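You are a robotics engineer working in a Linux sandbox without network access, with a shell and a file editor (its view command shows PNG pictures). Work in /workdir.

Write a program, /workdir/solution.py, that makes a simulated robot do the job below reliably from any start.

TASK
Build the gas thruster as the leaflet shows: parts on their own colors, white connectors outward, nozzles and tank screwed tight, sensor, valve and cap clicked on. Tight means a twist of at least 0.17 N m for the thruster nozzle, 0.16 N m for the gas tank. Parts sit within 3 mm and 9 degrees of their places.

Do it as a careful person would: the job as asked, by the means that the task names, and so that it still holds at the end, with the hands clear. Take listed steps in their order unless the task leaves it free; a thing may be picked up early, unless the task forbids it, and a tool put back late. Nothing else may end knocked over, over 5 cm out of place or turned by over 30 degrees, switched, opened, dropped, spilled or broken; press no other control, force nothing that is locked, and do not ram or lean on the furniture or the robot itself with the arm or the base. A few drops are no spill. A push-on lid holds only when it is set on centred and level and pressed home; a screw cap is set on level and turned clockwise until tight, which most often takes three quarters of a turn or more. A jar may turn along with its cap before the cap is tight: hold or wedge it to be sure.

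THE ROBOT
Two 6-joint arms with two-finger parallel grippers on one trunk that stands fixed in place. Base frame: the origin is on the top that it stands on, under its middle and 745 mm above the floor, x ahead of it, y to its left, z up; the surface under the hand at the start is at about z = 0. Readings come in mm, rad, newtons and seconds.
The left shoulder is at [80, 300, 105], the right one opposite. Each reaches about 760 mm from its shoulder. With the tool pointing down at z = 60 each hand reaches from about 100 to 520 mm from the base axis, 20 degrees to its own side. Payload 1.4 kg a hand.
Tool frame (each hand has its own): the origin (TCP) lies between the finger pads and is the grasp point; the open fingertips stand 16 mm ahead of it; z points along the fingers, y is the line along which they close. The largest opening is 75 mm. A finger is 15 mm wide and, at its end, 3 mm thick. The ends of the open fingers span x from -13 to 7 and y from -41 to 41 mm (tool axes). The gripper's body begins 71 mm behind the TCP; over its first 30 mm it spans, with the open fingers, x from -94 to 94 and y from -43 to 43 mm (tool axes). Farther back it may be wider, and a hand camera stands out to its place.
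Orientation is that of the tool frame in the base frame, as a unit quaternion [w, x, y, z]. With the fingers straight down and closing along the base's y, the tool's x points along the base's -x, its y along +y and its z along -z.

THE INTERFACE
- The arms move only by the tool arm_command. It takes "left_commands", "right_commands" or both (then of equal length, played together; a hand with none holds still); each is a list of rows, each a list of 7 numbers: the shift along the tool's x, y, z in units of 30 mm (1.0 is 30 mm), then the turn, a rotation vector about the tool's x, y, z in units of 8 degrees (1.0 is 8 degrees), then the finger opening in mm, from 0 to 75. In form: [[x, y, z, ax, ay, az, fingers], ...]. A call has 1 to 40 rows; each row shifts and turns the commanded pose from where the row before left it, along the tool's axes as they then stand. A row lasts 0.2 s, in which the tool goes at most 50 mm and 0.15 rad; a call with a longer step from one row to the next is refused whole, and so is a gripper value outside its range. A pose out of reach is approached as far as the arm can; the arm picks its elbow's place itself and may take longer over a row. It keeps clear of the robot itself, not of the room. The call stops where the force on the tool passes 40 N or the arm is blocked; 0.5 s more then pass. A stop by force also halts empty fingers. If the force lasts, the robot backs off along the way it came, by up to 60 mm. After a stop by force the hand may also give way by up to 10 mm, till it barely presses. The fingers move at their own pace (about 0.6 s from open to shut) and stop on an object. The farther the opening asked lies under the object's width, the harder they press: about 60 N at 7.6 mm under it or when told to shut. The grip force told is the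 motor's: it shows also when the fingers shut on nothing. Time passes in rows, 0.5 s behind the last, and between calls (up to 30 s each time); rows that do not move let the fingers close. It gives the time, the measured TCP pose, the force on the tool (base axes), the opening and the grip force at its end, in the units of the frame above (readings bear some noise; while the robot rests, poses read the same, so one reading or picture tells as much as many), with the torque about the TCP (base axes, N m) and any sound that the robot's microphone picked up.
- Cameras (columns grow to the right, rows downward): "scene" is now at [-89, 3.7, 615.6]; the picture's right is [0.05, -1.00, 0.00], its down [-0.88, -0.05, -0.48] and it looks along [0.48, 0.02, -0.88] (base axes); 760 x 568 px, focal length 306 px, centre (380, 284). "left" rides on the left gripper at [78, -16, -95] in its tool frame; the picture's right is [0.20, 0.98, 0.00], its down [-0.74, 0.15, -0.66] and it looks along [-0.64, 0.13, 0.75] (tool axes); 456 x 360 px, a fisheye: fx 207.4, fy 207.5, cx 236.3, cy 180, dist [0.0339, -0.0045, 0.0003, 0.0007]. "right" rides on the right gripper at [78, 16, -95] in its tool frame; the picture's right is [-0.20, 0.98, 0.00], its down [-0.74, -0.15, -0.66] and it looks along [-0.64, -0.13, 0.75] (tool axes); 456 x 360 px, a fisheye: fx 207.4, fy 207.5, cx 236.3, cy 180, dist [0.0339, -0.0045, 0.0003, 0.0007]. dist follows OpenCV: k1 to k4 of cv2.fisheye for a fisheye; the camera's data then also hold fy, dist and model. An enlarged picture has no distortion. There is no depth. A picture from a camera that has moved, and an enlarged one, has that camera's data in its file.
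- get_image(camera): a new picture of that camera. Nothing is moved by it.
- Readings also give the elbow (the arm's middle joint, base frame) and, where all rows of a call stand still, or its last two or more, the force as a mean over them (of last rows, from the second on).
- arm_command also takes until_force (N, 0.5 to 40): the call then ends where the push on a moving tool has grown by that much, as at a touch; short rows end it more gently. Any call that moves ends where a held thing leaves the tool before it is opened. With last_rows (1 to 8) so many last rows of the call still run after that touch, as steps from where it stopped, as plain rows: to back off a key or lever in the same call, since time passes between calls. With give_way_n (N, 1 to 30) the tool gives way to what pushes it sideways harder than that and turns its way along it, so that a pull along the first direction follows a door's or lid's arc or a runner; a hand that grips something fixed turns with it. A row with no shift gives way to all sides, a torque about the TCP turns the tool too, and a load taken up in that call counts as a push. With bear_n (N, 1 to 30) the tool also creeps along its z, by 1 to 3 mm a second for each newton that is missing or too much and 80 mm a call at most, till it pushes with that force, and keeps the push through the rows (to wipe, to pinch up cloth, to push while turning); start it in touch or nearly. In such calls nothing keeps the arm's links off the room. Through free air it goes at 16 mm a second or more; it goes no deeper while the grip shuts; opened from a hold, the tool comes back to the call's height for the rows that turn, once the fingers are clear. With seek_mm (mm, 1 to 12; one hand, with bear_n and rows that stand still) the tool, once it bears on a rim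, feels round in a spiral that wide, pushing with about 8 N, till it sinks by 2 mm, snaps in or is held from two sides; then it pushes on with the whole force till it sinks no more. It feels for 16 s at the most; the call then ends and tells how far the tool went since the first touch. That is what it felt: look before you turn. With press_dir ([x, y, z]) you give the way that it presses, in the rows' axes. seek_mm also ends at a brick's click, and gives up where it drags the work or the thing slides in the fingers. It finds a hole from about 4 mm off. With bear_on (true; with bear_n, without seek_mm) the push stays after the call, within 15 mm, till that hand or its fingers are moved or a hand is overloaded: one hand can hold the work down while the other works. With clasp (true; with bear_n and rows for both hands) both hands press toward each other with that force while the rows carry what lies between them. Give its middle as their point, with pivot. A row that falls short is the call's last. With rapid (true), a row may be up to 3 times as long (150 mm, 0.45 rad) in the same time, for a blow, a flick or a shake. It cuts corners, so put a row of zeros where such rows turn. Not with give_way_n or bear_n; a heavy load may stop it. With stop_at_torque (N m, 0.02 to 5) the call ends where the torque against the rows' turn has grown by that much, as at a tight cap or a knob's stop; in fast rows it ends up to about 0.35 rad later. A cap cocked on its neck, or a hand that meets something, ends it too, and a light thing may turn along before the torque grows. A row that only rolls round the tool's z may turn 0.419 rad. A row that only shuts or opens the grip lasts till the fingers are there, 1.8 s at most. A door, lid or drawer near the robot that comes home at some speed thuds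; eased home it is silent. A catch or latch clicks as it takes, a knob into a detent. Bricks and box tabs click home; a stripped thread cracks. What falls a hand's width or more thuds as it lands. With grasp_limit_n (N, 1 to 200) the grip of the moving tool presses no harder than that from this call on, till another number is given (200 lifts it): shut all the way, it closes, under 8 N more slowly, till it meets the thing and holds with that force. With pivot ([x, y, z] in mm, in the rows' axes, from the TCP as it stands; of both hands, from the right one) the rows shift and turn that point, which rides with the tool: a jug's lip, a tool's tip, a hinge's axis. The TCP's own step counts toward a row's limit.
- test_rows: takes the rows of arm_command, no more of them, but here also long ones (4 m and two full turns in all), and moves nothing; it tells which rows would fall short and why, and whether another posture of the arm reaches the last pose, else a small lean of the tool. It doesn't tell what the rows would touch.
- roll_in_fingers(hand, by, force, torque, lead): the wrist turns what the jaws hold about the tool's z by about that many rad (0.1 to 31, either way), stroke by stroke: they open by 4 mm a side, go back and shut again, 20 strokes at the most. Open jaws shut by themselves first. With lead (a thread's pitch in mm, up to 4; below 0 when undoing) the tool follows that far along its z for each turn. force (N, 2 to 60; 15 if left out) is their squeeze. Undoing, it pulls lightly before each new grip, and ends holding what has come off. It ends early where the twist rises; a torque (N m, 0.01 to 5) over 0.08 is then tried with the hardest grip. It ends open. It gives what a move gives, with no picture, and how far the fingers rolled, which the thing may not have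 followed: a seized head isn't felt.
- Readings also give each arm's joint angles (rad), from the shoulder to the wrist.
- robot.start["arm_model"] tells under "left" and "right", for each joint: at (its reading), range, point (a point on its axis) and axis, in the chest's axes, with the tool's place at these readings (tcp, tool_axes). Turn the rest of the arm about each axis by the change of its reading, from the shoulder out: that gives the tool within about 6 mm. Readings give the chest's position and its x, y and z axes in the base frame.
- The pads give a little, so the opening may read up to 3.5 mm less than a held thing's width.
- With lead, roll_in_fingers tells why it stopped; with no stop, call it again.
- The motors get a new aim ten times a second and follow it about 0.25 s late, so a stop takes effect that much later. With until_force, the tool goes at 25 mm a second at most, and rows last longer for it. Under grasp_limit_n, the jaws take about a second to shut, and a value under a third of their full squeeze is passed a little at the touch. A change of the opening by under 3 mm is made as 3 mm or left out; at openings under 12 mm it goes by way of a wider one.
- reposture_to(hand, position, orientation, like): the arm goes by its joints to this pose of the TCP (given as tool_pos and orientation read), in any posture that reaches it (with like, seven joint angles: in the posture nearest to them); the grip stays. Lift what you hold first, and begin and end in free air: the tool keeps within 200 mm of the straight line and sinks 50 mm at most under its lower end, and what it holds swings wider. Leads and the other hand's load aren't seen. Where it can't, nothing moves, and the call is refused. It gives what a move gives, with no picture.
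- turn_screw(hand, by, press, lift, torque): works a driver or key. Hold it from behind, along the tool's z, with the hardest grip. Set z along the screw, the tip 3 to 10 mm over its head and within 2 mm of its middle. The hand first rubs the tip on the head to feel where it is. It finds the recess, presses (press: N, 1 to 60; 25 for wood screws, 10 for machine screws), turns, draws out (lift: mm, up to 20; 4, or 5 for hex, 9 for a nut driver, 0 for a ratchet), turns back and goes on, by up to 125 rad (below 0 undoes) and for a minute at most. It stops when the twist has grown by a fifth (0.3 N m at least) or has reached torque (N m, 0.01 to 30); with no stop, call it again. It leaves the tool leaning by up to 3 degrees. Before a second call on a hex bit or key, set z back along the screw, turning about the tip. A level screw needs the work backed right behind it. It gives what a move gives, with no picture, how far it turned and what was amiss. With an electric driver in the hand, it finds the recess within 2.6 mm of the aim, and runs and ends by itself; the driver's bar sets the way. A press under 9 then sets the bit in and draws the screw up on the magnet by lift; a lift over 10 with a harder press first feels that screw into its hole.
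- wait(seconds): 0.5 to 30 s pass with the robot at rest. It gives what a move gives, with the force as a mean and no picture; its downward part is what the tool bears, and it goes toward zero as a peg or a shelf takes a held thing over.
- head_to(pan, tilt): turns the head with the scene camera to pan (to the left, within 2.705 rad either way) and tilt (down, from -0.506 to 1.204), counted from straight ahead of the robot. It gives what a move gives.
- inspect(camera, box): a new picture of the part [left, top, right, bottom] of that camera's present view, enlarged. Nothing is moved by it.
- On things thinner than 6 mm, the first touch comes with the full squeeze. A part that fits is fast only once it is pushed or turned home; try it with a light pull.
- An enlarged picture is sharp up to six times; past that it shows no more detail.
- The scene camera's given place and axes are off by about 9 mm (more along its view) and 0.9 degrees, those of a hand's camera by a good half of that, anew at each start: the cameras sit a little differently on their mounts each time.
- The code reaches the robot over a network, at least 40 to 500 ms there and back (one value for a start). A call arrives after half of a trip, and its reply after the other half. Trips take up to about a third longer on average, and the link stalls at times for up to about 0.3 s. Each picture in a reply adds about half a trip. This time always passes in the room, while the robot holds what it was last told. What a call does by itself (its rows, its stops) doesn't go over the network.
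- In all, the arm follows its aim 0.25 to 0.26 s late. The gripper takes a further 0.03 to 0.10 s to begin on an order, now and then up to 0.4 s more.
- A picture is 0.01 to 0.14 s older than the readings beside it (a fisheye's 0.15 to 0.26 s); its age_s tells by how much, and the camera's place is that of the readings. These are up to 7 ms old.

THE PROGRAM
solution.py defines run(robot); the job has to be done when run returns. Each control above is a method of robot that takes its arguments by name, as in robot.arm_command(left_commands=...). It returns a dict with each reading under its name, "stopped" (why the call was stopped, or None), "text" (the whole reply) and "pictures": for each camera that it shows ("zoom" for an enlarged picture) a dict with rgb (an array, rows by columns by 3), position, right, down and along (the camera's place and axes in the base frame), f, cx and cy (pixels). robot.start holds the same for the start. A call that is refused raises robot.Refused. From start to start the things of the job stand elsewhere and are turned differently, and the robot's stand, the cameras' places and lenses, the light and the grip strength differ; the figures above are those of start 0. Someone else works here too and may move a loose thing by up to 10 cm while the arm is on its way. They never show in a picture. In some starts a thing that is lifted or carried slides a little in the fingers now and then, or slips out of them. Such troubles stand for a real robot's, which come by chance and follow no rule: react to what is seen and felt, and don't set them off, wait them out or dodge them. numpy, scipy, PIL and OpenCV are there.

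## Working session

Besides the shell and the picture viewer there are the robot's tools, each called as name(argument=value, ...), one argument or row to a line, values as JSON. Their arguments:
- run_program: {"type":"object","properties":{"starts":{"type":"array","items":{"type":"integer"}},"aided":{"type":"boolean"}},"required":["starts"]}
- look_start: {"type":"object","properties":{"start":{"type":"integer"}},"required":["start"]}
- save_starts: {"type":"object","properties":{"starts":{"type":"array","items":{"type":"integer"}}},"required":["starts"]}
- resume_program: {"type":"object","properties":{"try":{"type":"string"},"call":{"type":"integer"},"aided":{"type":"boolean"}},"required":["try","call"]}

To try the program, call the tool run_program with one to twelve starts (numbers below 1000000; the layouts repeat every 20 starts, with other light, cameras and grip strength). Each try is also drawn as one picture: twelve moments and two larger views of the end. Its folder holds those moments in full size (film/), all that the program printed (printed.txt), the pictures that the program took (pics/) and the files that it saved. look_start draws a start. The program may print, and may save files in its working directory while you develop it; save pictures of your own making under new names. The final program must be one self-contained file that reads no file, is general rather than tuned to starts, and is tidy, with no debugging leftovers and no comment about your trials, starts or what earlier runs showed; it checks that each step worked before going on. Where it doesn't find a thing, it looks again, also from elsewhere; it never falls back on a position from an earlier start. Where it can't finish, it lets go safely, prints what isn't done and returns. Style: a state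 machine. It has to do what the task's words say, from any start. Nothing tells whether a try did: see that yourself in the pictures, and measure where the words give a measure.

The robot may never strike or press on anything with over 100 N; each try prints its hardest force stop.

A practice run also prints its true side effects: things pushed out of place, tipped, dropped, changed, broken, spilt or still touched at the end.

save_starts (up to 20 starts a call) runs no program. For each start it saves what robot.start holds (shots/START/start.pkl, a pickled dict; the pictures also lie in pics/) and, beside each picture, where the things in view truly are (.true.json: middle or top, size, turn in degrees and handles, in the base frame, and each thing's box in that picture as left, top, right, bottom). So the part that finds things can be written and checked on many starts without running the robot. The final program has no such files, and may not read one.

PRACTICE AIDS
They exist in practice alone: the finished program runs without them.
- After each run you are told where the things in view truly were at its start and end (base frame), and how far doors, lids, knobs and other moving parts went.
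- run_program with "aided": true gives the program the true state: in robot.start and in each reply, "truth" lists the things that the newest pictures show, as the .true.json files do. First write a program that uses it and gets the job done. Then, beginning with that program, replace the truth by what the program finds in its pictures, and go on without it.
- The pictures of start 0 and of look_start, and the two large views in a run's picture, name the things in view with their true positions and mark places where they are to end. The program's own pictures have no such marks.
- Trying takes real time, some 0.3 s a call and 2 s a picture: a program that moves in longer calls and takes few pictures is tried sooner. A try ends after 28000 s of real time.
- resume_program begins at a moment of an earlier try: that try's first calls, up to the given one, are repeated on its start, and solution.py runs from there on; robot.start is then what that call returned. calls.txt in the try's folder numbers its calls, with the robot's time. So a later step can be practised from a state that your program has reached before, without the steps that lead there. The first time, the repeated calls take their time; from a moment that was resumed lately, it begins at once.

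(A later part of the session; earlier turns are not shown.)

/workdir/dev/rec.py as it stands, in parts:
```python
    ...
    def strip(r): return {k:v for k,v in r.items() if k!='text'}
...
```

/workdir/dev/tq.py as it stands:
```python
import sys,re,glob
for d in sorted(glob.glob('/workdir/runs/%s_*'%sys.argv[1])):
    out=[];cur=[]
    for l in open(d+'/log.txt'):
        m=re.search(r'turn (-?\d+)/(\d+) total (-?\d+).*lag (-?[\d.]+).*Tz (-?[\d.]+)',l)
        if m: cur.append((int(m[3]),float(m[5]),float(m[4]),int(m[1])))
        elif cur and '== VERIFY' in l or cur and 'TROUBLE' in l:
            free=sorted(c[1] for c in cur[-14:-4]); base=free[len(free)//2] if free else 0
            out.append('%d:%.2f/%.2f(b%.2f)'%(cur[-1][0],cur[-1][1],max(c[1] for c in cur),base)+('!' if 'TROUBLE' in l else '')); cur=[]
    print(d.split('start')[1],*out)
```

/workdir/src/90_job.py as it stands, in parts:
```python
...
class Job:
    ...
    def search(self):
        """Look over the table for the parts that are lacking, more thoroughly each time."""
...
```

run_program(
  starts=[160,130,166,168,171,172,174,175,176,177,179,181],
)

```text
start 160: the program ran to its end; ended at 1571 s after 968 calls; force stops 0; side effects: none; picture: runs/041_start160/film.png
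truly, at the start (base frame, mm): thruster manifold middle [353.0, 74.0, 24.0], turned -91.0 degrees; blue valve coil middle [364.0, 248.0, 12.0], turned 1.0 degrees; blue valve coil middle [210.0, 10.0, 12.0], turned 163.0 degrees; green valve coil middle [465.0, 48.0, 12.0], turned 161.0 degrees; green valve coil middle [270.0, -259.0, 12.0], turned 58.0 degrees; bronze filter middle [425.0, 430.0, 18.0], turned -13.0 degrees; heater collar middle [441.0, -151.0, 14.0], turned -121.0 degrees; thruster nozzle middle [317.0, 300.0, 17.0], turned -169.0 degrees; thruster nozzle middle [245.0, 369.0, 17.0], turned 15.0 degrees; thruster nozzle middle [160.0, -58.0, 17.0], turned -139.0 degrees; thruster nozzle middle [424.0, -313.0, 17.0], turned -108.0 degrees; gas tank middle [155.0, -185.0, 49.0], turned 10.0 degrees; pressure sensor middle [482.0, 146.0, 17.0], turned 150.0 degrees; relief valve middle [380.0, 190.0, 14.0], turned -137.0 degrees; fill port cap middle [304.0, -82.0, 10.0], turned -146.0 degrees; leaflet middle [620.0, 101.0, 133.0], turned -89.0 degrees
truly, at the end (base frame, mm): thruster manifold middle [353.0, 76.0, 24.0], turned -92.0 degrees; blue valve coil middle [400.0, 141.0, 26.0], turned 87.0 degrees; blue valve coil middle [312.0, 145.0, 26.0], turned 87.0 degrees; green valve coil middle [394.0, 8.0, 26.0], turned -94.0 degrees; green valve coil middle [306.0, 12.0, 26.0], turned -92.0 degrees; bronze filter middle [353.0, 76.0, 32.0], turned 31.0 degrees; heater collar middle [353.0, 76.0, 50.0], turned -124.0 degrees; thruster nozzle middle [311.0, 140.0, 55.0], turned -113.0 degrees; thruster nozzle middle [399.0, 137.0, 55.0], turned 58.0 degrees; thruster nozzle middle [307.0, 16.0, 55.0], turned -142.0 degrees; thruster nozzle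 middle [395.0, 13.0, 55.0], turned -40.0 degrees; gas tank middle [353.0, 76.0, 63.0], turned 113.0 degrees; pressure sensor middle [304.0, 97.0, 31.0], turned 177.0 degrees; relief valve middle [403.0, 74.0, 28.0], turned 161.0 degrees; fill port cap middle [302.0, 59.0, 24.0], turned -88.0 degrees; yellow plug middle [293.0, -638.0, 7.0], turned -90.0 degrees
Trouble: the blue coil has left the fingers.
The thruster is built.

start 130: the program ran to its end; ended at 1540 s after 956 calls; force stops 0; side effects: none; picture: runs/041_start130/film.png
truly, at the start (base frame, mm): thruster manifold middle [228.0, 195.0, 24.0], turned 169.0 degrees; blue valve coil middle [626.0, 140.0, 12.0], turned 111.0 degrees; blue valve coil middle [404.0, 260.0, 12.0], turned 46.0 degrees; green valve coil middle [350.0, 312.0, 12.0], turned 37.0 degrees; green valve coil middle [92.0, -77.0, 12.0], turned -4.0 degrees; bronze filter middle [455.0, 375.0, 18.0], turned -139.0 degrees; heater collar middle [8.0, -120.0, 14.0], turned -68.0 degrees; thruster nozzle middle [513.0, 250.0, 17.0], turned 102.0 degrees; thruster nozzle middle [447.0, 297.0, 17.0], turned -53.0 degrees; thruster nozzle middle [213.0, -92.0, 17.0], turned -132.0 degrees; thruster nozzle middle [246.0, -3.0, 17.0], turned 42.0 degrees; gas tank middle [117.0, 23.0, 49.0], turned 25.0 degrees; pressure sensor middle [463.0, 132.0, 17.0], turned 65.0 degrees; relief valve middle [625.0, 228.0, 14.0], turned -73.0 degrees; fill port cap middle [391.0, 139.0, 10.0], turned -26.0 degrees; leaflet middle [458.0, -75.0, 133.0], turned -134.0 degrees
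truly, at the end (base frame, mm): thruster manifold middle [228.0, 196.0, 24.0], turned 169.0 degrees; blue valve coil middle [285.0, 140.0, 26.0], turned -12.0 degrees; blue valve coil middle [302.0, 226.0, 26.0], turned -12.0 degrees; green valve coil middle [171.0, 252.0, 26.0], turned 166.0 degrees; green valve coil middle [154.0, 166.0, 26.0], turned 168.0 degrees; bronze filter middle [229.0, 196.0, 32.0], turned -151.0 degrees; heater collar middle [229.0, 197.0, 50.0], turned 131.0 degrees; thruster nozzle middle [176.0, 251.0, 55.0], turned -91.0 degrees; thruster nozzle middle [298.0, 227.0, 55.0], turned 97.0 degrees; thruster nozzle middle [281.0, 141.0, 55.0], turned 77.0 degrees; thruster nozzle middle [159.0, 165.0, 55.0], turned 171.0 degrees; gas tank middle [228.0, 196.0, 63.0], turned 133.0 degrees; pressure sensor middle [257.0, 241.0, 31.0], turned -67.0 degrees; relief valve middle [219.0, 147.0, 28.0], turned -115.0 degrees; fill port cap middle [219.0, 249.0, 24.0], turned 38.0 degrees; leaflet middle [458.0, -75.0, 133.0], turned -134.0 degrees
Trouble: the blue coil is not where it was.
Trouble: the blue coil had to be drawn over the table.
Trouble: the nozzle is not where it was.
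The thruster is built.

start 166: the program ran to its end; ended at 1690 s after 1180 calls; force stops 0; side effects: none; picture: runs/041_start166/film.png
truly, at the start (base frame, mm): thruster manifold middle [178.0, 125.0, 24.0], turned 47.0 degrees; blue valve coil middle [435.0, 76.0, 12.0], turned -103.0 degrees; blue valve coil middle [310.0, 300.0, 12.0], turned 155.0 degrees; green valve coil middle [164.0, -241.0, 12.0], turned -111.0 degrees; green valve coil middle [346.0, -332.0, 12.0], turned 118.0 degrees; bronze filter middle [328.0, 383.0, 18.0], turned -131.0 degrees; heater collar middle [124.0, -163.0, 14.0], turned -160.0 degrees; thruster nozzle middle [377.0, 266.0, 17.0], turned 172.0 degrees; thruster nozzle middle [313.0, 546.0, 17.0], turned 173.0 degrees; thruster nozzle middle [342.0, 42.0, 17.0], turned -85.0 degrees; thruster nozzle middle [362.0, 121.0, 17.0], turned 131.0 degrees; gas tank middle [464.0, -213.0, 49.0], turned 180.0 degrees; pressure sensor middle [446.0, 278.0, 17.0], turned -142.0 degrees; fill port cap middle [334.0, -225.0, 10.0], turned -105.0 degrees; leaflet middle [579.0, 103.0, 133.0], turned -89.0 degrees; yellow plug middle [243.0, -588.0, 7.0], turned -90.0 degrees
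truly, at the end (base frame, mm): thruster manifold middle [177.0, 126.0, 24.0], turned 47.0 degrees; blue valve coil middle [100.0, 107.0, 26.0], turned -134.0 degrees; blue valve coil middle [164.0, 47.0, 26.0], turned -134.0 degrees; green valve coil middle [190.0, 205.0, 26.0], turned 46.0 degrees; green valve coil middle [254.0, 144.0, 26.0], turned 47.0 degrees; bronze filter middle [178.0, 126.0, 32.0], turned 171.0 degrees; heater collar middle [176.0, 126.0, 50.0], turned 112.0 degrees; thruster nozzle middle [252.0, 141.0, 55.0], turned -160.0 degrees; thruster nozzle middle [187.0, 201.0, 55.0], turned 173.0 degrees; thruster nozzle middle [103.0, 111.0, 55.0], turned 34.0 degrees; thruster nozzle middle [167.0, 50.0, 55.0], turned -171.0 degrees; gas tank middle [177.0, 126.0, 63.0], turned -74.0 degrees; pressure sensor middle [201.0, 78.0, 31.0], turned 13.0 degrees; relief valve middle [141.0, 160.0, 28.0], turned -84.0 degrees; fill port cap middle [227.0, 105.0, 24.0], turned 151.0 degrees; yellow plug middle [243.0, -588.0, 7.0], turned -90.0 degrees
Trouble: the filter is not where it was.
The thruster is built.

start 168: the program ran to its end; ended at 1437 s after 810 calls; force stops 0; side effects: none; picture: runs/041_start168/film.png
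truly, at the start (base frame, mm): thruster manifold middle [302.0, -285.0, 24.0], turned 126.0 degrees; blue valve coil middle [229.0, -29.0, 12.0], turned -95.0 degrees; blue valve coil middle [259.0, 26.0, 12.0], turned 42.0 degrees; green valve coil middle [445.0, -98.0, 12.0], turned 161.0 degrees; green valve coil middle [452.0, -530.0, 12.0], turned 12.0 degrees; bronze filter middle [462.0, -214.0, 18.0], turned 130.0 degrees; heater collar middle [667.0, -307.0, 14.0], turned 166.0 degrees; thruster nozzle middle [400.0, -148.0, 17.0], turned -70.0 degrees; thruster nozzle middle [241.0, -170.0, 17.0], turned -133.0 degrees; thruster nozzle middle [529.0, -255.0, 17.0], turned -33.0 degrees; thruster nozzle middle [386.0, -196.0, 17.0], turned -43.0 degrees; gas tank middle [564.0, -427.0, 49.0], turned -1.0 degrees; pressure sensor middle [371.0, -50.0, 17.0], turned -5.0 degrees; relief valve middle [308.0, 77.0, 14.0], turned 0.0 degrees; fill port cap middle [469.0, -366.0, 10.0], turned 86.0 degrees; leaflet middle [602.0, -6.0, 133.0], turned -46.0 degrees
truly, at the end (base frame, mm): thruster manifold middle [297.0, -280.0, 24.0], turned 122.0 degrees; blue valve coil middle [369.0, -313.0, 26.0], turned -59.0 degrees; blue valve coil middle [294.0, -359.0, 26.0], turned -59.0 degrees; green valve coil middle [224.0, -246.0, 26.0], turned 120.0 degrees; green valve coil middle [300.0, -200.0, 26.0], turned 123.0 degrees; bronze filter middle [296.0, -280.0, 32.0], turned 56.0 degrees; heater collar middle [297.0, -280.0, 50.0], turned 167.0 degrees; thruster nozzle middle [292.0, -356.0, 55.0], turned -133.0 degrees; thruster nozzle middle [301.0, -204.0, 55.0], turned -72.0 degrees; thruster nozzle middle [367.0, -309.0, 55.0], turned -70.0 degrees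; thruster nozzle middle [227.0, -250.0, 55.0], turned 45.0 degrees; gas tank middle [297.0, -280.0, 63.0], turned 76.0 degrees; pressure sensor middle [349.0, -270.0, 31.0], turned -33.0 degrees; relief valve middle [254.0, -306.0, 28.0], turned -134.0 degrees; fill port cap middle [329.0, -237.0, 24.0], turned -33.0 degrees
The thruster is built.

start 171: the program ran to its end; ended at 1525 s after 855 calls; force stops 0; side effects: none; picture: runs/041_start171/film.png
truly, at the start (base frame, mm): thruster manifold middle [332.0, -96.0, 24.0], turned -49.0 degrees; blue valve coil middle [238.0, -195.0, 12.0], turned 37.0 degrees; blue valve coil middle [143.0, -167.0, 12.0], turned 94.0 degrees; green valve coil middle [505.0, -133.0, 12.0], turned 56.0 degrees; green valve coil middle [327.0, -316.0, 12.0], turned 171.0 degrees; bronze filter middle [61.0, -119.0, 18.0], turned 1.0 degrees; heater collar middle [500.0, -249.0, 14.0], turned 56.0 degrees; thruster nozzle middle [306.0, 50.0, 17.0], turned -12.0 degrees; thruster nozzle middle [365.0, 19.0, 17.0], turned 138.0 degrees; thruster nozzle middle [410.0, -8.0, 17.0], turned -1.0 degrees; thruster nozzle middle [309.0, -422.0, 17.0], turned -114.0 degrees; gas tank middle [658.0, -260.0, 49.0], turned 107.0 degrees; pressure sensor middle [291.0, 112.0, 17.0], turned -58.0 degrees; relief valve middle [135.0, 174.0, 14.0], turned 151.0 degrees; fill port cap middle [389.0, -197.0, 10.0], turned 152.0 degrees; leaflet middle [549.0, 59.0, 133.0], turned -45.0 degrees
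truly, at the end (base frame, mm): thruster manifold middle [330.0, -96.0, 24.0], turned -52.0 degrees; blue valve coil middle [255.0, -71.0, 26.0], turned 128.0 degrees; blue valve coil middle [324.0, -17.0, 26.0], turned 128.0 degrees; green valve coil middle [336.0, -176.0, 26.0], turned -52.0 degrees; green valve coil middle [406.0, -122.0, 26.0], turned -53.0 degrees; heater collar middle [330.0, -96.0, 50.0], turned 155.0 degrees; thruster nozzle middle [257.0, -75.0, 55.0], turned -19.0 degrees; thruster nozzle middle [327.0, -20.0, 55.0], turned -79.0 degrees; thruster nozzle middle [403.0, -118.0, 55.0], turned 177.0 degrees; thruster nozzle middle [334.0, -172.0, 55.0], turned 30.0 degrees; gas tank middle [330.0, -96.0, 63.0], turned -155.0 degrees; pressure sensor middle [279.0, -112.0, 31.0], turned -65.0 degrees; relief valve middle [370.0, -66.0, 28.0], turned -140.0 degrees; fill port cap middle [303.0, -142.0, 24.0], turned -49.0 degrees; leaflet middle [549.0, 59.0, 133.0], turned -45.0 degrees
Trouble: the blue coil is not where it was.
The thruster is built.

start 172: the program ran to its end; ended at 1850 s after 1091 calls; force stops 0; side effects: none; picture: runs/041_start172/film.png
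truly, at the start (base frame, mm): thruster manifold middle [330.0, 107.0, 24.0], turned -179.0 degrees; blue valve coil middle [568.0, 372.0, 12.0], turned 143.0 degrees; blue valve coil middle [312.0, 236.0, 12.0], turned 37.0 degrees; green valve coil middle [155.0, -105.0, 12.0], turned 48.0 degrees; green valve coil middle [335.0, -343.0, 12.0], turned 5.0 degrees; bronze filter middle [296.0, 392.0, 18.0], turned 154.0 degrees; heater collar middle [151.0, 42.0, 14.0], turned 75.0 degrees; thruster nozzle middle [322.0, 322.0, 17.0], turned -10.0 degrees; thruster nozzle middle [400.0, 323.0, 17.0], turned 35.0 degrees; thruster nozzle middle [236.0, -162.0, 17.0], turned -103.0 degrees; thruster nozzle middle [360.0, -240.0, 17.0], turned -88.0 degrees; gas tank middle [278.0, -233.0, 49.0], turned -133.0 degrees; pressure sensor middle [371.0, 412.0, 17.0], turned -85.0 degrees; relief valve middle [204.0, 233.0, 14.0], turned -54.0 degrees; fill port cap middle [408.0, 6.0, 10.0], turned 25.0 degrees; leaflet middle [547.0, 98.0, 133.0], turned -86.0 degrees
truly, at the end (base frame, mm): thruster manifold middle [325.0, 106.0, 24.0], turned 179.0 degrees; blue valve coil middle [391.0, 61.0, 26.0], turned -2.0 degrees; blue valve coil middle [392.0, 148.0, 26.0], turned -1.0 degrees; green valve coil middle [257.0, 62.0, 26.0], turned 178.0 degrees; green valve coil middle [260.0, 151.0, 26.0], turned 179.0 degrees; bronze filter middle [325.0, 106.0, 32.0], turned 49.0 degrees; heater collar middle [325.0, 106.0, 50.0], turned 88.0 degrees; thruster nozzle middle [262.0, 63.0, 55.0], turned -29.0 degrees; thruster nozzle middle [264.0, 151.0, 55.0], turned -86.0 degrees; thruster nozzle middle [388.0, 149.0, 55.0], turned -8.0 degrees; thruster nozzle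 middle [386.0, 61.0, 55.0], turned 3.0 degrees; gas tank middle [325.0, 106.0, 63.0], turned -38.0 degrees; pressure sensor middle [345.0, 155.0, 31.0], turned 138.0 degrees; relief valve middle [324.0, 56.0, 28.0], turned -134.0 degrees; fill port cap middle [307.0, 156.0, 24.0], turned 158.0 degrees; yellow plug middle [243.0, -588.0, 7.0], turned -90.0 degrees
Trouble: the nozzle did not sit well in the fingers.
The thruster is built.

start 174: the program ran to its end; ended at 1435 s after 873 calls; force stops 0; side effects: none; picture: runs/041_start174/film.png
truly, at the start (base frame, mm): thruster manifold middle [344.0, -141.0, 24.0], turned -43.0 degrees; blue valve coil middle [301.0, 77.0, 12.0], turned 60.0 degrees; blue valve coil middle [361.0, -16.0, 12.0], turned -135.0 degrees; green valve coil middle [243.0, -255.0, 12.0], turned 105.0 degrees; green valve coil middle [276.0, -376.0, 12.0], turned 150.0 degrees; bronze filter middle [144.0, -118.0, 18.0], turned 154.0 degrees; heater collar middle [509.0, -286.0, 14.0], turned -105.0 degrees; thruster nozzle middle [179.0, 227.0, 17.0], turned 5.0 degrees; thruster nozzle middle [247.0, -36.0, 17.0], turned -90.0 degrees; thruster nozzle middle [337.0, -387.0, 17.0], turned -128.0 degrees; thruster nozzle middle [380.0, -316.0, 17.0], turned 160.0 degrees; gas tank middle [604.0, -350.0, 49.0], turned -120.0 degrees; pressure sensor middle [106.0, -80.0, 17.0], turned 57.0 degrees; relief valve middle [292.0, -15.0, 14.0], turned -66.0 degrees; fill port cap middle [207.0, -59.0, 10.0], turned -38.0 degrees; leaflet middle [551.0, 40.0, 133.0], turned -49.0 degrees
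truly, at the end (base frame, mm): thruster manifold middle [340.0, -139.0, 24.0], turned -45.0 degrees; blue valve coil middle [323.0, -61.0, 26.0], turned 136.0 degrees; blue valve coil middle [262.0, -124.0, 26.0], turned 135.0 degrees; green valve coil middle [356.0, -217.0, 26.0], turned -45.0 degrees; green valve coil middle [418.0, -154.0, 26.0], turned -45.0 degrees; heater collar middle [340.0, -139.0, 50.0], turned -89.0 degrees; thruster nozzle middle [415.0, -151.0, 55.0], turned -53.0 degrees; thruster nozzle middle [353.0, -214.0, 55.0], turned -103.0 degrees; thruster nozzle middle [265.0, -127.0, 55.0], turned 7.0 degrees; thruster nozzle middle [327.0, -64.0, 55.0], turned -83.0 degrees; gas tank middle [340.0, -139.0, 63.0], turned -29.0 degrees; pressure sensor middle [291.0, -161.0, 31.0], turned -61.0 degrees; relief valve middle [375.0, -103.0, 28.0], turned -125.0 degrees; fill port cap middle [318.0, -188.0, 24.0], turned 38.0 degrees
The thruster is built.

start 175: the program ran to its end; ended at 1405 s after 877 calls; force stops 0; side effects: none; picture: runs/041_start175/film.png
truly, at the start (base frame, mm): thruster manifold middle [297.0, -315.0, 24.0], turned 4.0 degrees; blue valve coil middle [382.0, -53.0, 12.0], turned 37.0 degrees; blue valve coil middle [393.0, -199.0, 12.0], turned 130.0 degrees; green valve coil middle [644.0, -468.0, 12.0], turned -80.0 degrees; green valve coil middle [481.0, -117.0, 12.0], turned 1.0 degrees; bronze filter middle [277.0, -135.0, 18.0], turned 120.0 degrees; heater collar middle [615.0, -351.0, 14.0], turned 139.0 degrees; thruster nozzle middle [287.0, 109.0, 17.0], turned 166.0 degrees; thruster nozzle middle [234.0, -120.0, 17.0], turned -52.0 degrees; thruster nozzle middle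 [423.0, -147.0, 17.0], turned -127.0 degrees; thruster nozzle middle [425.0, -452.0, 17.0], turned -29.0 degrees; gas tank middle [466.0, -246.0, 49.0], turned 154.0 degrees; pressure sensor middle [313.0, -59.0, 17.0], turned 21.0 degrees; relief valve middle [205.0, -149.0, 14.0], turned 155.0 degrees; fill port cap middle [605.0, -426.0, 10.0], turned -166.0 degrees; leaflet middle [578.0, 32.0, 133.0], turned -45.0 degrees
truly, at the end (base frame, mm): thruster manifold middle [296.0, -312.0, 24.0], turned 3.0 degrees; blue valve coil middle [228.0, -272.0, 26.0], turned -177.0 degrees; blue valve coil middle [232.0, -360.0, 26.0], turned -177.0 degrees; green valve coil middle [361.0, -265.0, 26.0], turned 3.0 degrees; green valve coil middle [364.0, -353.0, 26.0], turned 3.0 degrees; heater collar middle [296.0, -312.0, 50.0], turned -157.0 degrees; thruster nozzle middle [360.0, -354.0, 55.0], turned -74.0 degrees; thruster nozzle middle [356.0, -266.0, 55.0], turned -65.0 degrees; thruster nozzle middle [233.0, -271.0, 55.0], turned -127.0 degrees; thruster nozzle middle [237.0, -359.0, 55.0], turned 110.0 degrees; gas tank middle [296.0, -312.0, 63.0], turned -7.0 degrees; pressure sensor middle [280.0, -363.0, 31.0], turned -6.0 degrees; relief valve middle [294.0, -263.0, 28.0], turned 174.0 degrees; fill port cap middle [318.0, -362.0, 24.0], turned -119.0 degrees
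Trouble: the green coil or something by it is in the way of the fingers.
Trouble: the green coil did not come between the fingers.
Trouble: the green coil did not come between the fingers.
The thruster is built.

start 176: the program ran to its end; ended at 1513 s after 923 calls; force stops 0; side effects: none; picture: runs/041_start176/film.png
truly, at the start (base frame, mm): thruster manifold middle [384.0, -116.0, 24.0], turned -123.0 degrees; blue valve coil middle [324.0, 51.0, 12.0], turned 19.0 degrees; blue valve coil middle [142.0, 104.0, 12.0], turned 94.0 degrees; green valve coil middle [602.0, -237.0, 12.0], turned 74.0 degrees; green valve coil middle [634.0, -283.0, 12.0], turned 42.0 degrees; bronze filter middle [181.0, -142.0, 18.0], turned 83.0 degrees; heater collar middle [486.0, -511.0, 14.0], turned 60.0 degrees; thruster nozzle middle [300.0, -259.0, 17.0], turned 128.0 degrees; thruster nozzle middle [244.0, -221.0, 17.0], turned 35.0 degrees; thruster nozzle middle [466.0, -347.0, 17.0], turned 118.0 degrees; thruster nozzle middle [366.0, -354.0, 17.0], turned 86.0 degrees; gas tank middle [519.0, -307.0, 49.0], turned 149.0 degrees; pressure sensor middle [126.0, -158.0, 17.0], turned 37.0 degrees; relief valve middle [342.0, 102.0, 14.0], turned -100.0 degrees; leaflet middle [607.0, -1.0, 133.0], turned -45.0 degrees
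truly, at the end (base frame, mm): thruster manifold middle [379.0, -119.0, 24.0], turned -127.0 degrees; blue valve coil middle [384.0, -39.0, 26.0], turned 52.0 degrees; blue valve coil middle [454.0, -93.0, 26.0], turned 53.0 degrees; green valve coil middle [374.0, -198.0, 26.0], turned -128.0 degrees; green valve coil middle [304.0, -145.0, 26.0], turned -128.0 degrees; heater collar middle [379.0, -118.0, 50.0], turned -97.0 degrees; thruster nozzle middle [307.0, -141.0, 55.0], turned -135.0 degrees; thruster nozzle middle [376.0, -195.0, 55.0], turned 71.0 degrees; thruster nozzle middle [452.0, -97.0, 55.0], turned -54.0 degrees; thruster nozzle middle [382.0, -43.0, 55.0], turned -133.0 degrees; gas tank middle [379.0, -119.0, 63.0], turned -113.0 degrees; pressure sensor middle [351.0, -73.0, 31.0], turned -148.0 degrees; relief valve middle [419.0, -149.0, 28.0], turned 73.0 degrees; fill port cap middle [328.0, -104.0, 24.0], turned -87.0 degrees
Trouble: the green coil is not where it was.
The thruster is built.

start 177: the program ran to its end; ended at 1910 s after 1036 calls; force stops 0; side effects: none; picture: runs/041_start177/film.png
truly, at the start (base frame, mm): thruster manifold middle [435.0, -131.0, 24.0], turned -99.0 degrees; blue valve coil middle [264.0, -198.0, 12.0], turned -6.0 degrees; blue valve coil middle [387.0, -284.0, 12.0], turned 43.0 degrees; green valve coil middle [605.0, -221.0, 12.0], turned -154.0 degrees; green valve coil middle [562.0, -519.0, 12.0], turned 5.0 degrees; bronze filter middle [268.0, 16.0, 18.0], turned -102.0 degrees; heater collar middle [473.0, -415.0, 14.0], turned -60.0 degrees; thruster nozzle middle [385.0, 134.0, 17.0], turned -65.0 degrees; thruster nozzle middle [165.0, -138.0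, 17.0], turned -154.0 degrees; thruster nozzle middle [556.0, -277.0, 17.0], turned 171.0 degrees; thruster nozzle middle [712.0, -307.0, 17.0], turned -96.0 degrees; gas tank middle [296.0, -361.0, 49.0], turned -12.0 degrees; pressure sensor middle [319.0, -217.0, 17.0], turned -79.0 degrees; relief valve middle [224.0, -103.0, 14.0], turned -141.0 degrees; fill port cap middle [611.0, -301.0, 10.0], turned -130.0 degrees; leaflet middle [607.0, -1.0, 133.0], turned -45.0 degrees
truly, at the end (base frame, mm): thruster manifold middle [413.0, -138.0, 24.0], turned -112.0 degrees; blue valve coil middle [398.0, -60.0, 26.0], turned 67.0 degrees; blue valve coil middle [479.0, -94.0, 26.0], turned 67.0 degrees; green valve coil middle [347.0, -183.0, 26.0], turned -112.0 degrees; green valve coil middle [428.0, -216.0, 26.0], turned -112.0 degrees; bronze filter middle [413.0, -138.0, 32.0], turned 117.0 degrees; heater collar middle [413.0, -138.0, 50.0], turned -37.0 degrees; thruster nozzle middle [396.0, -64.0, 55.0], turned -50.0 degrees; thruster nozzle middle [349.0, -179.0, 55.0], turned -146.0 degrees; thruster nozzle middle [430.0, -212.0, 55.0], turned -138.0 degrees; thruster nozzle middle [477.0, -97.0, 55.0], turned -46.0 degrees; gas tank middle [413.0, -138.0, 63.0], turned 86.0 degrees; pressure sensor middle [374.0, -101.0, 31.0], turned -56.0 degrees; relief valve middle [459.0, -157.0, 28.0], turned 137.0 degrees; fill port cap middle [360.0, -137.0, 24.0], turned -44.0 degrees; scorched rotor middle [-131.0, 194.0, 8.0], turned -45.0 degrees
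The thruster is built.

start 179: the program ran to its end; ended at 1667 s after 904 calls; force stops 0; side effects: none; picture: runs/041_start179/film.png
truly, at the start (base frame, mm): thruster manifold middle [432.0, -321.0, 24.0], turned 37.0 degrees; blue valve coil middle [247.0, -185.0, 12.0], turned 157.0 degrees; blue valve coil middle [231.0, -279.0, 12.0], turned 53.0 degrees; green valve coil middle [198.0, -149.0, 12.0], turned -20.0 degrees; green valve coil middle [293.0, -302.0, 12.0], turned -135.0 degrees; bronze filter middle [107.0, -53.0, 18.0], turned 31.0 degrees; heater collar middle [571.0, -248.0, 14.0], turned 145.0 degrees; thruster nozzle middle [531.0, -139.0, 17.0], turned 142.0 degrees; thruster nozzle middle [349.0, -23.0, 17.0], turned -107.0 degrees; thruster nozzle middle [546.0, -471.0, 17.0], turned -95.0 degrees; gas tank middle [412.0, -111.0, 49.0], turned -110.0 degrees; pressure sensor middle [290.0, 3.0, 17.0], turned 140.0 degrees; relief valve middle [78.0, -128.0, 14.0], turned 47.0 degrees; fill port cap middle [650.0, -427.0, 10.0], turned -78.0 degrees; leaflet middle [595.0, 5.0, 133.0], turned -45.0 degrees
truly, at the end (base frame, mm): thruster manifold middle [431.0, -313.0, 24.0], turned 31.0 degrees; blue valve coil middle [352.0, -310.0, 26.0], turned -149.0 degrees; blue valve coil middle [397.0, -385.0, 26.0], turned -149.0 degrees; green valve coil middle [465.0, -241.0, 26.0], turned 31.0 degrees; green valve coil middle [511.0, -316.0, 26.0], turned 31.0 degrees; heater collar middle [431.0, -313.0, 50.0], turned 117.0 degrees; thruster nozzle middle [401.0, -382.0, 55.0], turned 128.0 degrees; thruster nozzle middle [355.0, -307.0, 55.0], turned 173.0 degrees; thruster nozzle middle [461.0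, -243.0, 55.0], turned 134.0 degrees; thruster nozzle middle [507.0, -318.0, 55.0], turned -49.0 degrees; gas tank middle [431.0, -313.0, 63.0], turned -78.0 degrees; pressure sensor middle [441.0, -365.0, 31.0], turned 173.0 degrees; relief valve middle [405.0, -270.0, 28.0], turned -70.0 degrees; scorched rotor middle [-131.0, 194.0, 8.0], turned -45.0 degrees; leaflet middle [-153.0, 526.0, 133.0], turned -45.0 degrees
The thruster is built.

start 181: the program ran to its end; ended at 1467 s after 912 calls; force stops 0; side effects: none; picture: runs/041_start181/film.png
truly, at the start (base frame, mm): thruster manifold middle [408.0, -250.0, 24.0], turned 53.0 degrees; blue valve coil middle [226.0, -301.0, 12.0], turned 32.0 degrees; blue valve coil middle [165.0, -114.0, 12.0], turned -48.0 degrees; green valve coil middle [365.0, -418.0, 12.0], turned 110.0 degrees; green valve coil middle [415.0, -397.0, 12.0], turned -87.0 degrees; bronze filter middle [173.0, -161.0, 18.0], turned -131.0 degrees; heater collar middle [253.0, -496.0, 14.0], turned -111.0 degrees; thruster nozzle middle [455.0, -31.0, 17.0], turned 33.0 degrees; thruster nozzle middle [314.0, 18.0, 17.0], turned -171.0 degrees; thruster nozzle middle [215.0, -402.0, 17.0], turned 90.0 degrees; thruster nozzle middle [270.0, -185.0, 17.0], turned 149.0 degrees; gas tank middle [395.0, -633.0, 49.0], turned -7.0 degrees; pressure sensor middle [267.0, 188.0, 17.0], turned 135.0 degrees; relief valve middle [254.0, -118.0, 14.0], turned 168.0 degrees; fill port cap middle [290.0, -427.0, 10.0], turned -132.0 degrees; scorched rotor middle [245.0, 430.0, 8.0], turned -90.0 degrees
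truly, at the end (base frame, mm): thruster manifold middle [405.0, -244.0, 24.0], turned 50.0 degrees; blue valve coil middle [396.0, -323.0, 26.0], turned -131.0 degrees; blue valve coil middle [329.0, -267.0, 26.0], turned -130.0 degrees; green valve coil middle [480.0, -221.0, 26.0], turned 49.0 degrees; green valve coil middle [414.0, -165.0, 26.0], turned 49.0 degrees; heater collar middle [405.0, -243.0, 50.0], turned 60.0 degrees; thruster nozzle middle [478.0, -225.0, 55.0], turned 82.0 degrees; thruster nozzle middle [411.0, -168.0, 55.0], turned 162.0 degrees; thruster nozzle middle [399.0, -320.0, 55.0], turned 168.0 degrees; thruster nozzle middle [331.0, -263.0, 55.0], turned 145.0 degrees; gas tank middle [405.0, -244.0, 63.0], turned 103.0 degrees; pressure sensor middle [431.0, -291.0, 31.0], turned 81.0 degrees; relief valve middle [366.0, -212.0, 28.0], turned 83.0 degrees; fill port cap middle [455.0, -261.0, 24.0], turned 173.0 degrees; scorched rotor middle [245.0, 430.0, 8.0], turned -90.0 degrees
The thruster is built.
```

```bash
cd /workdir; python3 dev/tq.py 041 | cut -c1-200; for d in runs/041_start*; do echo -n "${d:14} snaps $(grep -c "'heard': 'snap" $d/log.txt) bug $(grep -c BUG $d/log.txt) short $(grep -c '    ~ ' $d/log.txt) | "; done; echo; grep "check . manifold\|plan_leg" runs/041_start177/log.txt | awk '{print}' | python3 -c "
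import sys,re
last=''
for l in sys.stdin:
    if 'plan_leg' in l: last=l.strip()[:150]; continue
    m=re.search(r'moved \[(.*?)\]',l)
    if m:
        v=list(map(float,m.group(1).split()))
        if abs(v[0])+abs(v[1])>4 or abs(v[2])>1.5: print(last); print('    ',l.strip()[:110])
"; grep -B4 TROUBLE runs/041_start175/log.txt | grep -v == | cut -c1-230; grep -h "   \* " runs/041_start*/log.txt | grep -v snap | cut -c1-200 | head
```

```text
130 1457:0.44/0.44(b0.07) 1463:0.46/0.46(b0.09) 1459:0.36/0.57(b0.05) 1456:0.34/0.34(b0.11) 1444:0.58/0.58(b0.08)
160 1462:0.36/0.37(b0.05) 1468:0.40/0.40(b0.05) 1460:0.49/0.49(b0.07) 1454:0.45/0.45(b0.03) 1436:0.42/0.42(b0.08)
166 1458:0.41/0.41(b0.10) 1456:0.37/0.37(b0.07) 1459:0.41/0.41(b0.08) 1465:0.46/0.46(b0.07) 1438:0.53/0.53(b0.07)
168 1459:0.33/0.33(b0.07) 1464:0.44/0.44(b0.08) 1457:0.37/0.39(b0.08) 1464:0.34/0.34(b0.08) 1443:0.54/0.54(b0.07)
171 1457:0.35/0.35(b0.06) 1459:0.40/0.40(b0.08) 1461:0.37/0.37(b0.11) 1460:0.39/0.39(b0.07) 1444:0.69/0.69(b0.10)
172 1464:0.44/0.44(b0.08) 1466:0.40/0.40(b0.07) 1459:0.45/0.45(b0.05) 1454:0.38/0.38(b0.05) 1433:0.33/0.33(b0.06)
174 1459:0.42/0.42(b0.06) 1460:0.55/0.55(b0.10) 1462:0.35/0.35(b0.08) 1460:0.38/0.40(b0.06) 1443:0.58/0.58(b0.10)
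175 1459:0.37/0.38(b0.06) 1473:0.40/0.40(b0.26) 1456:0.36/0.36(b0.08) 1460:0.41/0.41(b0.09) 1441:0.32/0.32(b0.11)
176 1463:0.45/0.45(b0.05) 1459:0.42/0.42(b0.09) 1470:0.45/0.45(b0.20) 1450:0.39/0.39(b0.08) 1442:0.63/0.63(b0.07)
177 1446:0.34/0.37(b0.05) 1455:0.48/0.48(b0.05) 1494:0.35/0.50(b0.09) 1454:0.34/0.37(b0.07) 1441:0.67/0.67(b0.07)
179 1463:0.43/0.43(b0.08) 1459:0.38/0.38(b0.05) 1470:0.40/0.40(b0.05) 1469:0.41/0.41(b0.05) 1447:0.48/0.48(b0.09)
181 1473:0.39/0.39(b0.20) 1461:0.39/0.39(b0.08) 1471:0.41/0.51(b0.09) 1457:0.44/0.44(b0.07) 1438:0.50/0.50(b0.05)
130 snaps 3 bug 0 short 0 | 160 snaps 3 bug 0 short 0 | 166 snaps 3 bug 0 short 0 | 168 snaps 3 bug 0 short 0 | 171 snaps 3 bug 0 short 0 | 172 snaps 3 bug 0 short 0 | 174 snaps 3 bug 0 short 0 | 175 snaps 3 bug 0 short 0 | 176 snaps 3 bug 0 short 0 | 177 snaps 3 bug 0 short 0 | 179 snaps 3 bug 0 short 0 | 181 snaps 3 bug 0 short 0 | 
[21 25s] plan_leg 1.1s blue coil r tilt0 lev20 spin0 at[ 262. -197.] c1.2 -> r tilt0 lev20 spin0 at[401. -60.] c2.5 SEAT
     [27 39s] check r manifold s0.89 n378 moved [2.26 3.18 0.12] local [-0.09  0.02  0.14  0.02  0.2   0.03]
[440 823s] plan_leg 0.5s nozzle l tilt36 lev15 spin330 at[391. 135.] c2.9 -> l tilt36 lev15 spin105 stroke105 at[406. -64.] c10.6 SEAT
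     [600 1106s]  check l manifold s0.79 n803 moved [-18.9   -5.5  -12.77] local [-0.4  -0.17  0.11  0.02 -0.   -0.
[146 185s] plan_leg 3.3s green coil r tilt36 lev20 spin90 across at[ 640. -455.] c5.9 -> r tilt36 lev20 spin90 across at[ 349. -260.] c11.3 SEAT
[149 193s] check r green coil s0.94 n102 moved [-0.35 -1.58 -0.57] local [ 0.1  -0.1  -0.2  -0.02 -0.45 -0.45]
[160 203s]   unsettled [ 0.55  1.03  4.23 -0.23 -0.17 -0.02] lead [ 0.79 -0.04 -1.51  0.03  0.08  0.25] q [-0.34  1.08  0.64  0.83  1.27 -0.5 ] F [-14.2   5.1  -2.5] Tz 0.04 time_s: 203.0 left_tool_pos: [191.6, 299.9, 196.2] left_
[160 203s] TROUBLE the green coil or something by it is in the way of the fingers 
--
[165 213s] plan_leg 3.7s green coil r tilt36 lev20 spin90 across slant at[ 638. -457.] c8.0 -> r tilt36 lev20 spin90 across at[ 349. -260.] c11.3 SEAT
[168 222s] check r green coil s0.92 n124 moved [2.03 1.3  0.5 ] local [ 0.56  1.07  0.09  0.29 -0.39  0.33]
[179 234s] close_on FAILED: the green coil did not come between the fingers 
[179 234s] TROUBLE the green coil did not come between the fingers 
--
[187 252s]    lookalike [0. 0. 0.] e55 -> 66
[187 252s] check r green coil s0.77 n103 moved [ 0.59  0.84 -0.86] local [-0.42 -0.22  0.39 -0.25 -0.75 -0.04]
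[198 263s] close_on FAILED: the green coil did not come between the fingers 
[198 263s] TROUBLE the green coil did not come between the fingers 
[68 78s]    * arm_command {} stopped in row 6 (left hand): the held thing left the tool; the commanded pose is now the measured one {}
```

```bash
cd /workdir && cat dev/mk.sh && dev/mk.sh && wc solution.py && python3 -m pyflakes solution.py; python3 -c "import ast;ast.parse(open('solution.py').read())"; awk 'length>120' solution.py | wc -l; grep -n -i -E "trace|debug|trial|start [0-9]|run [0-9]|TODO|open\(|pickle|truth" solution.py | head -30
```

```text
#!/bin/bash
cd /workdir; cat src/*.py "$@" > solution.py && (cd /tmp && python3 -c "import sys; sys.path.insert(0,'/workdir'); import solution" ) && wc -l solution.py
2590 solution.py
  2590  14965 121946 solution.py
0
566:    def trace(self, shape, frame, blockers):
617:    points, _, contrasts, pixels, steps = picture.trace(shape, frame, blockers)
669:        points, normals, contrasts, pixels, steps = picture.trace(shape, frame, blockers)
1027:    def trace(self, tools):
1040:        self.move(self.trace([nudged(tool, twist * (index + 1) / count) for index in range(count)]), rest)
1364:    _, _, contrasts, pixels, steps = picture.trace(CONNECTOR, frame, blockers)
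1404:    if len(picture.trace(shape, prior, blockers)[0]) < 24:
1603:    todo = unseen & holds.any(0)
1605:        todo[todo] = ~shape.hides(frame, view[:3, 3], CELLS[todo] + z * UP, 10.0)
1607:    while todo.any():
1608:        first = order[np.argmax(todo[order])]
1609:        tile = np.argmax(holds[:, first] * (holds & todo).sum(1))
1610:        cells = holds[tile] & todo
1611:        todo &= ~cells
2142:    arm.move(arm.trace([shifted(arm.tool, point) for point in path]), rest=2)
2300:        return self.arm.trace([pose(self.axis + self.drop - depth * UP) @ upright(0, 0, 0, -turn)
python3.13: No module named pyflakes
```

```bash
cd /workdir && ls src dev && wc -l src/* && ls runs | tail -15
```

```text
dev:
a20.py
aid.py
base.py
c0.pkl
c0.py
c1.pkl
c1.py
c2.py
cal0.pkl
cal0.py
cal1.py
cal2.py
cn.py
d0.py
d1.py
d2.py
d3.py
d4.py
d5.py
d6.py
e1.py
e10.py
e11.py
e12.py
e13.py
e2.py
e20.py
e3.py
e4.py
e5.py
e6.py
e7.py
e8.py
e9.py
ed.py
fr.py
fr2.py
fr3.py
geo0.py
grip0.py
grip1.py
hue.py
k0.py
k1.pkl
k1.py
k9.py
lg.sh
lib.py
mem.py
mk.sh
mont.py
p0.py
p1.py
p2.py
p3.py
p4.py
pk.py
prof.py
q.py
r0.py
r1.py
r2.py
rec.py
s0.py
s1.py
s1_0.pkl
s1_1.pkl
s2.py
s3.py
s4.py
s5.py
s6.py
s7.py
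self0.py
self1.py
self2.py
self3.py
self4.py
short.py
src_0900
src_1030
src_1140
stop.py
stub.py
tank.py
tiles.py
tq.py
tr.py
trace.py
util.py
v0.py
v1.py

src:
00_header.py
10_geometry.py
20_shapes.py
25_parts.py
30_vision.py
40_kinematics.py
50_robot.py
60_world.py
65_sighting.py
70_survey.py
80_planning.py
85_handling.py
87_fitting.py
90_job.py
    19 src/00_header.py
    72 src/10_geometry.py
   199 src/20_shapes.py
   219 src/25_parts.py
   175 src/30_vision.py
   120 src/40_kinematics.py
   281 src/50_robot.py
   231 src/60_world.py
   122 src/65_sighting.py
   210 src/70_survey.py
   378 src/80_planning.py
   181 src/85_handling.py
   140 src/87_fitting.py
   243 src/90_job.py
  2590 total
040_start165
040_start166
040_start167
041_start130
041_start160
041_start166
041_start168
041_start171
041_start172
041_start174
041_start175
041_start176
041_start177
041_start179
041_start181
```

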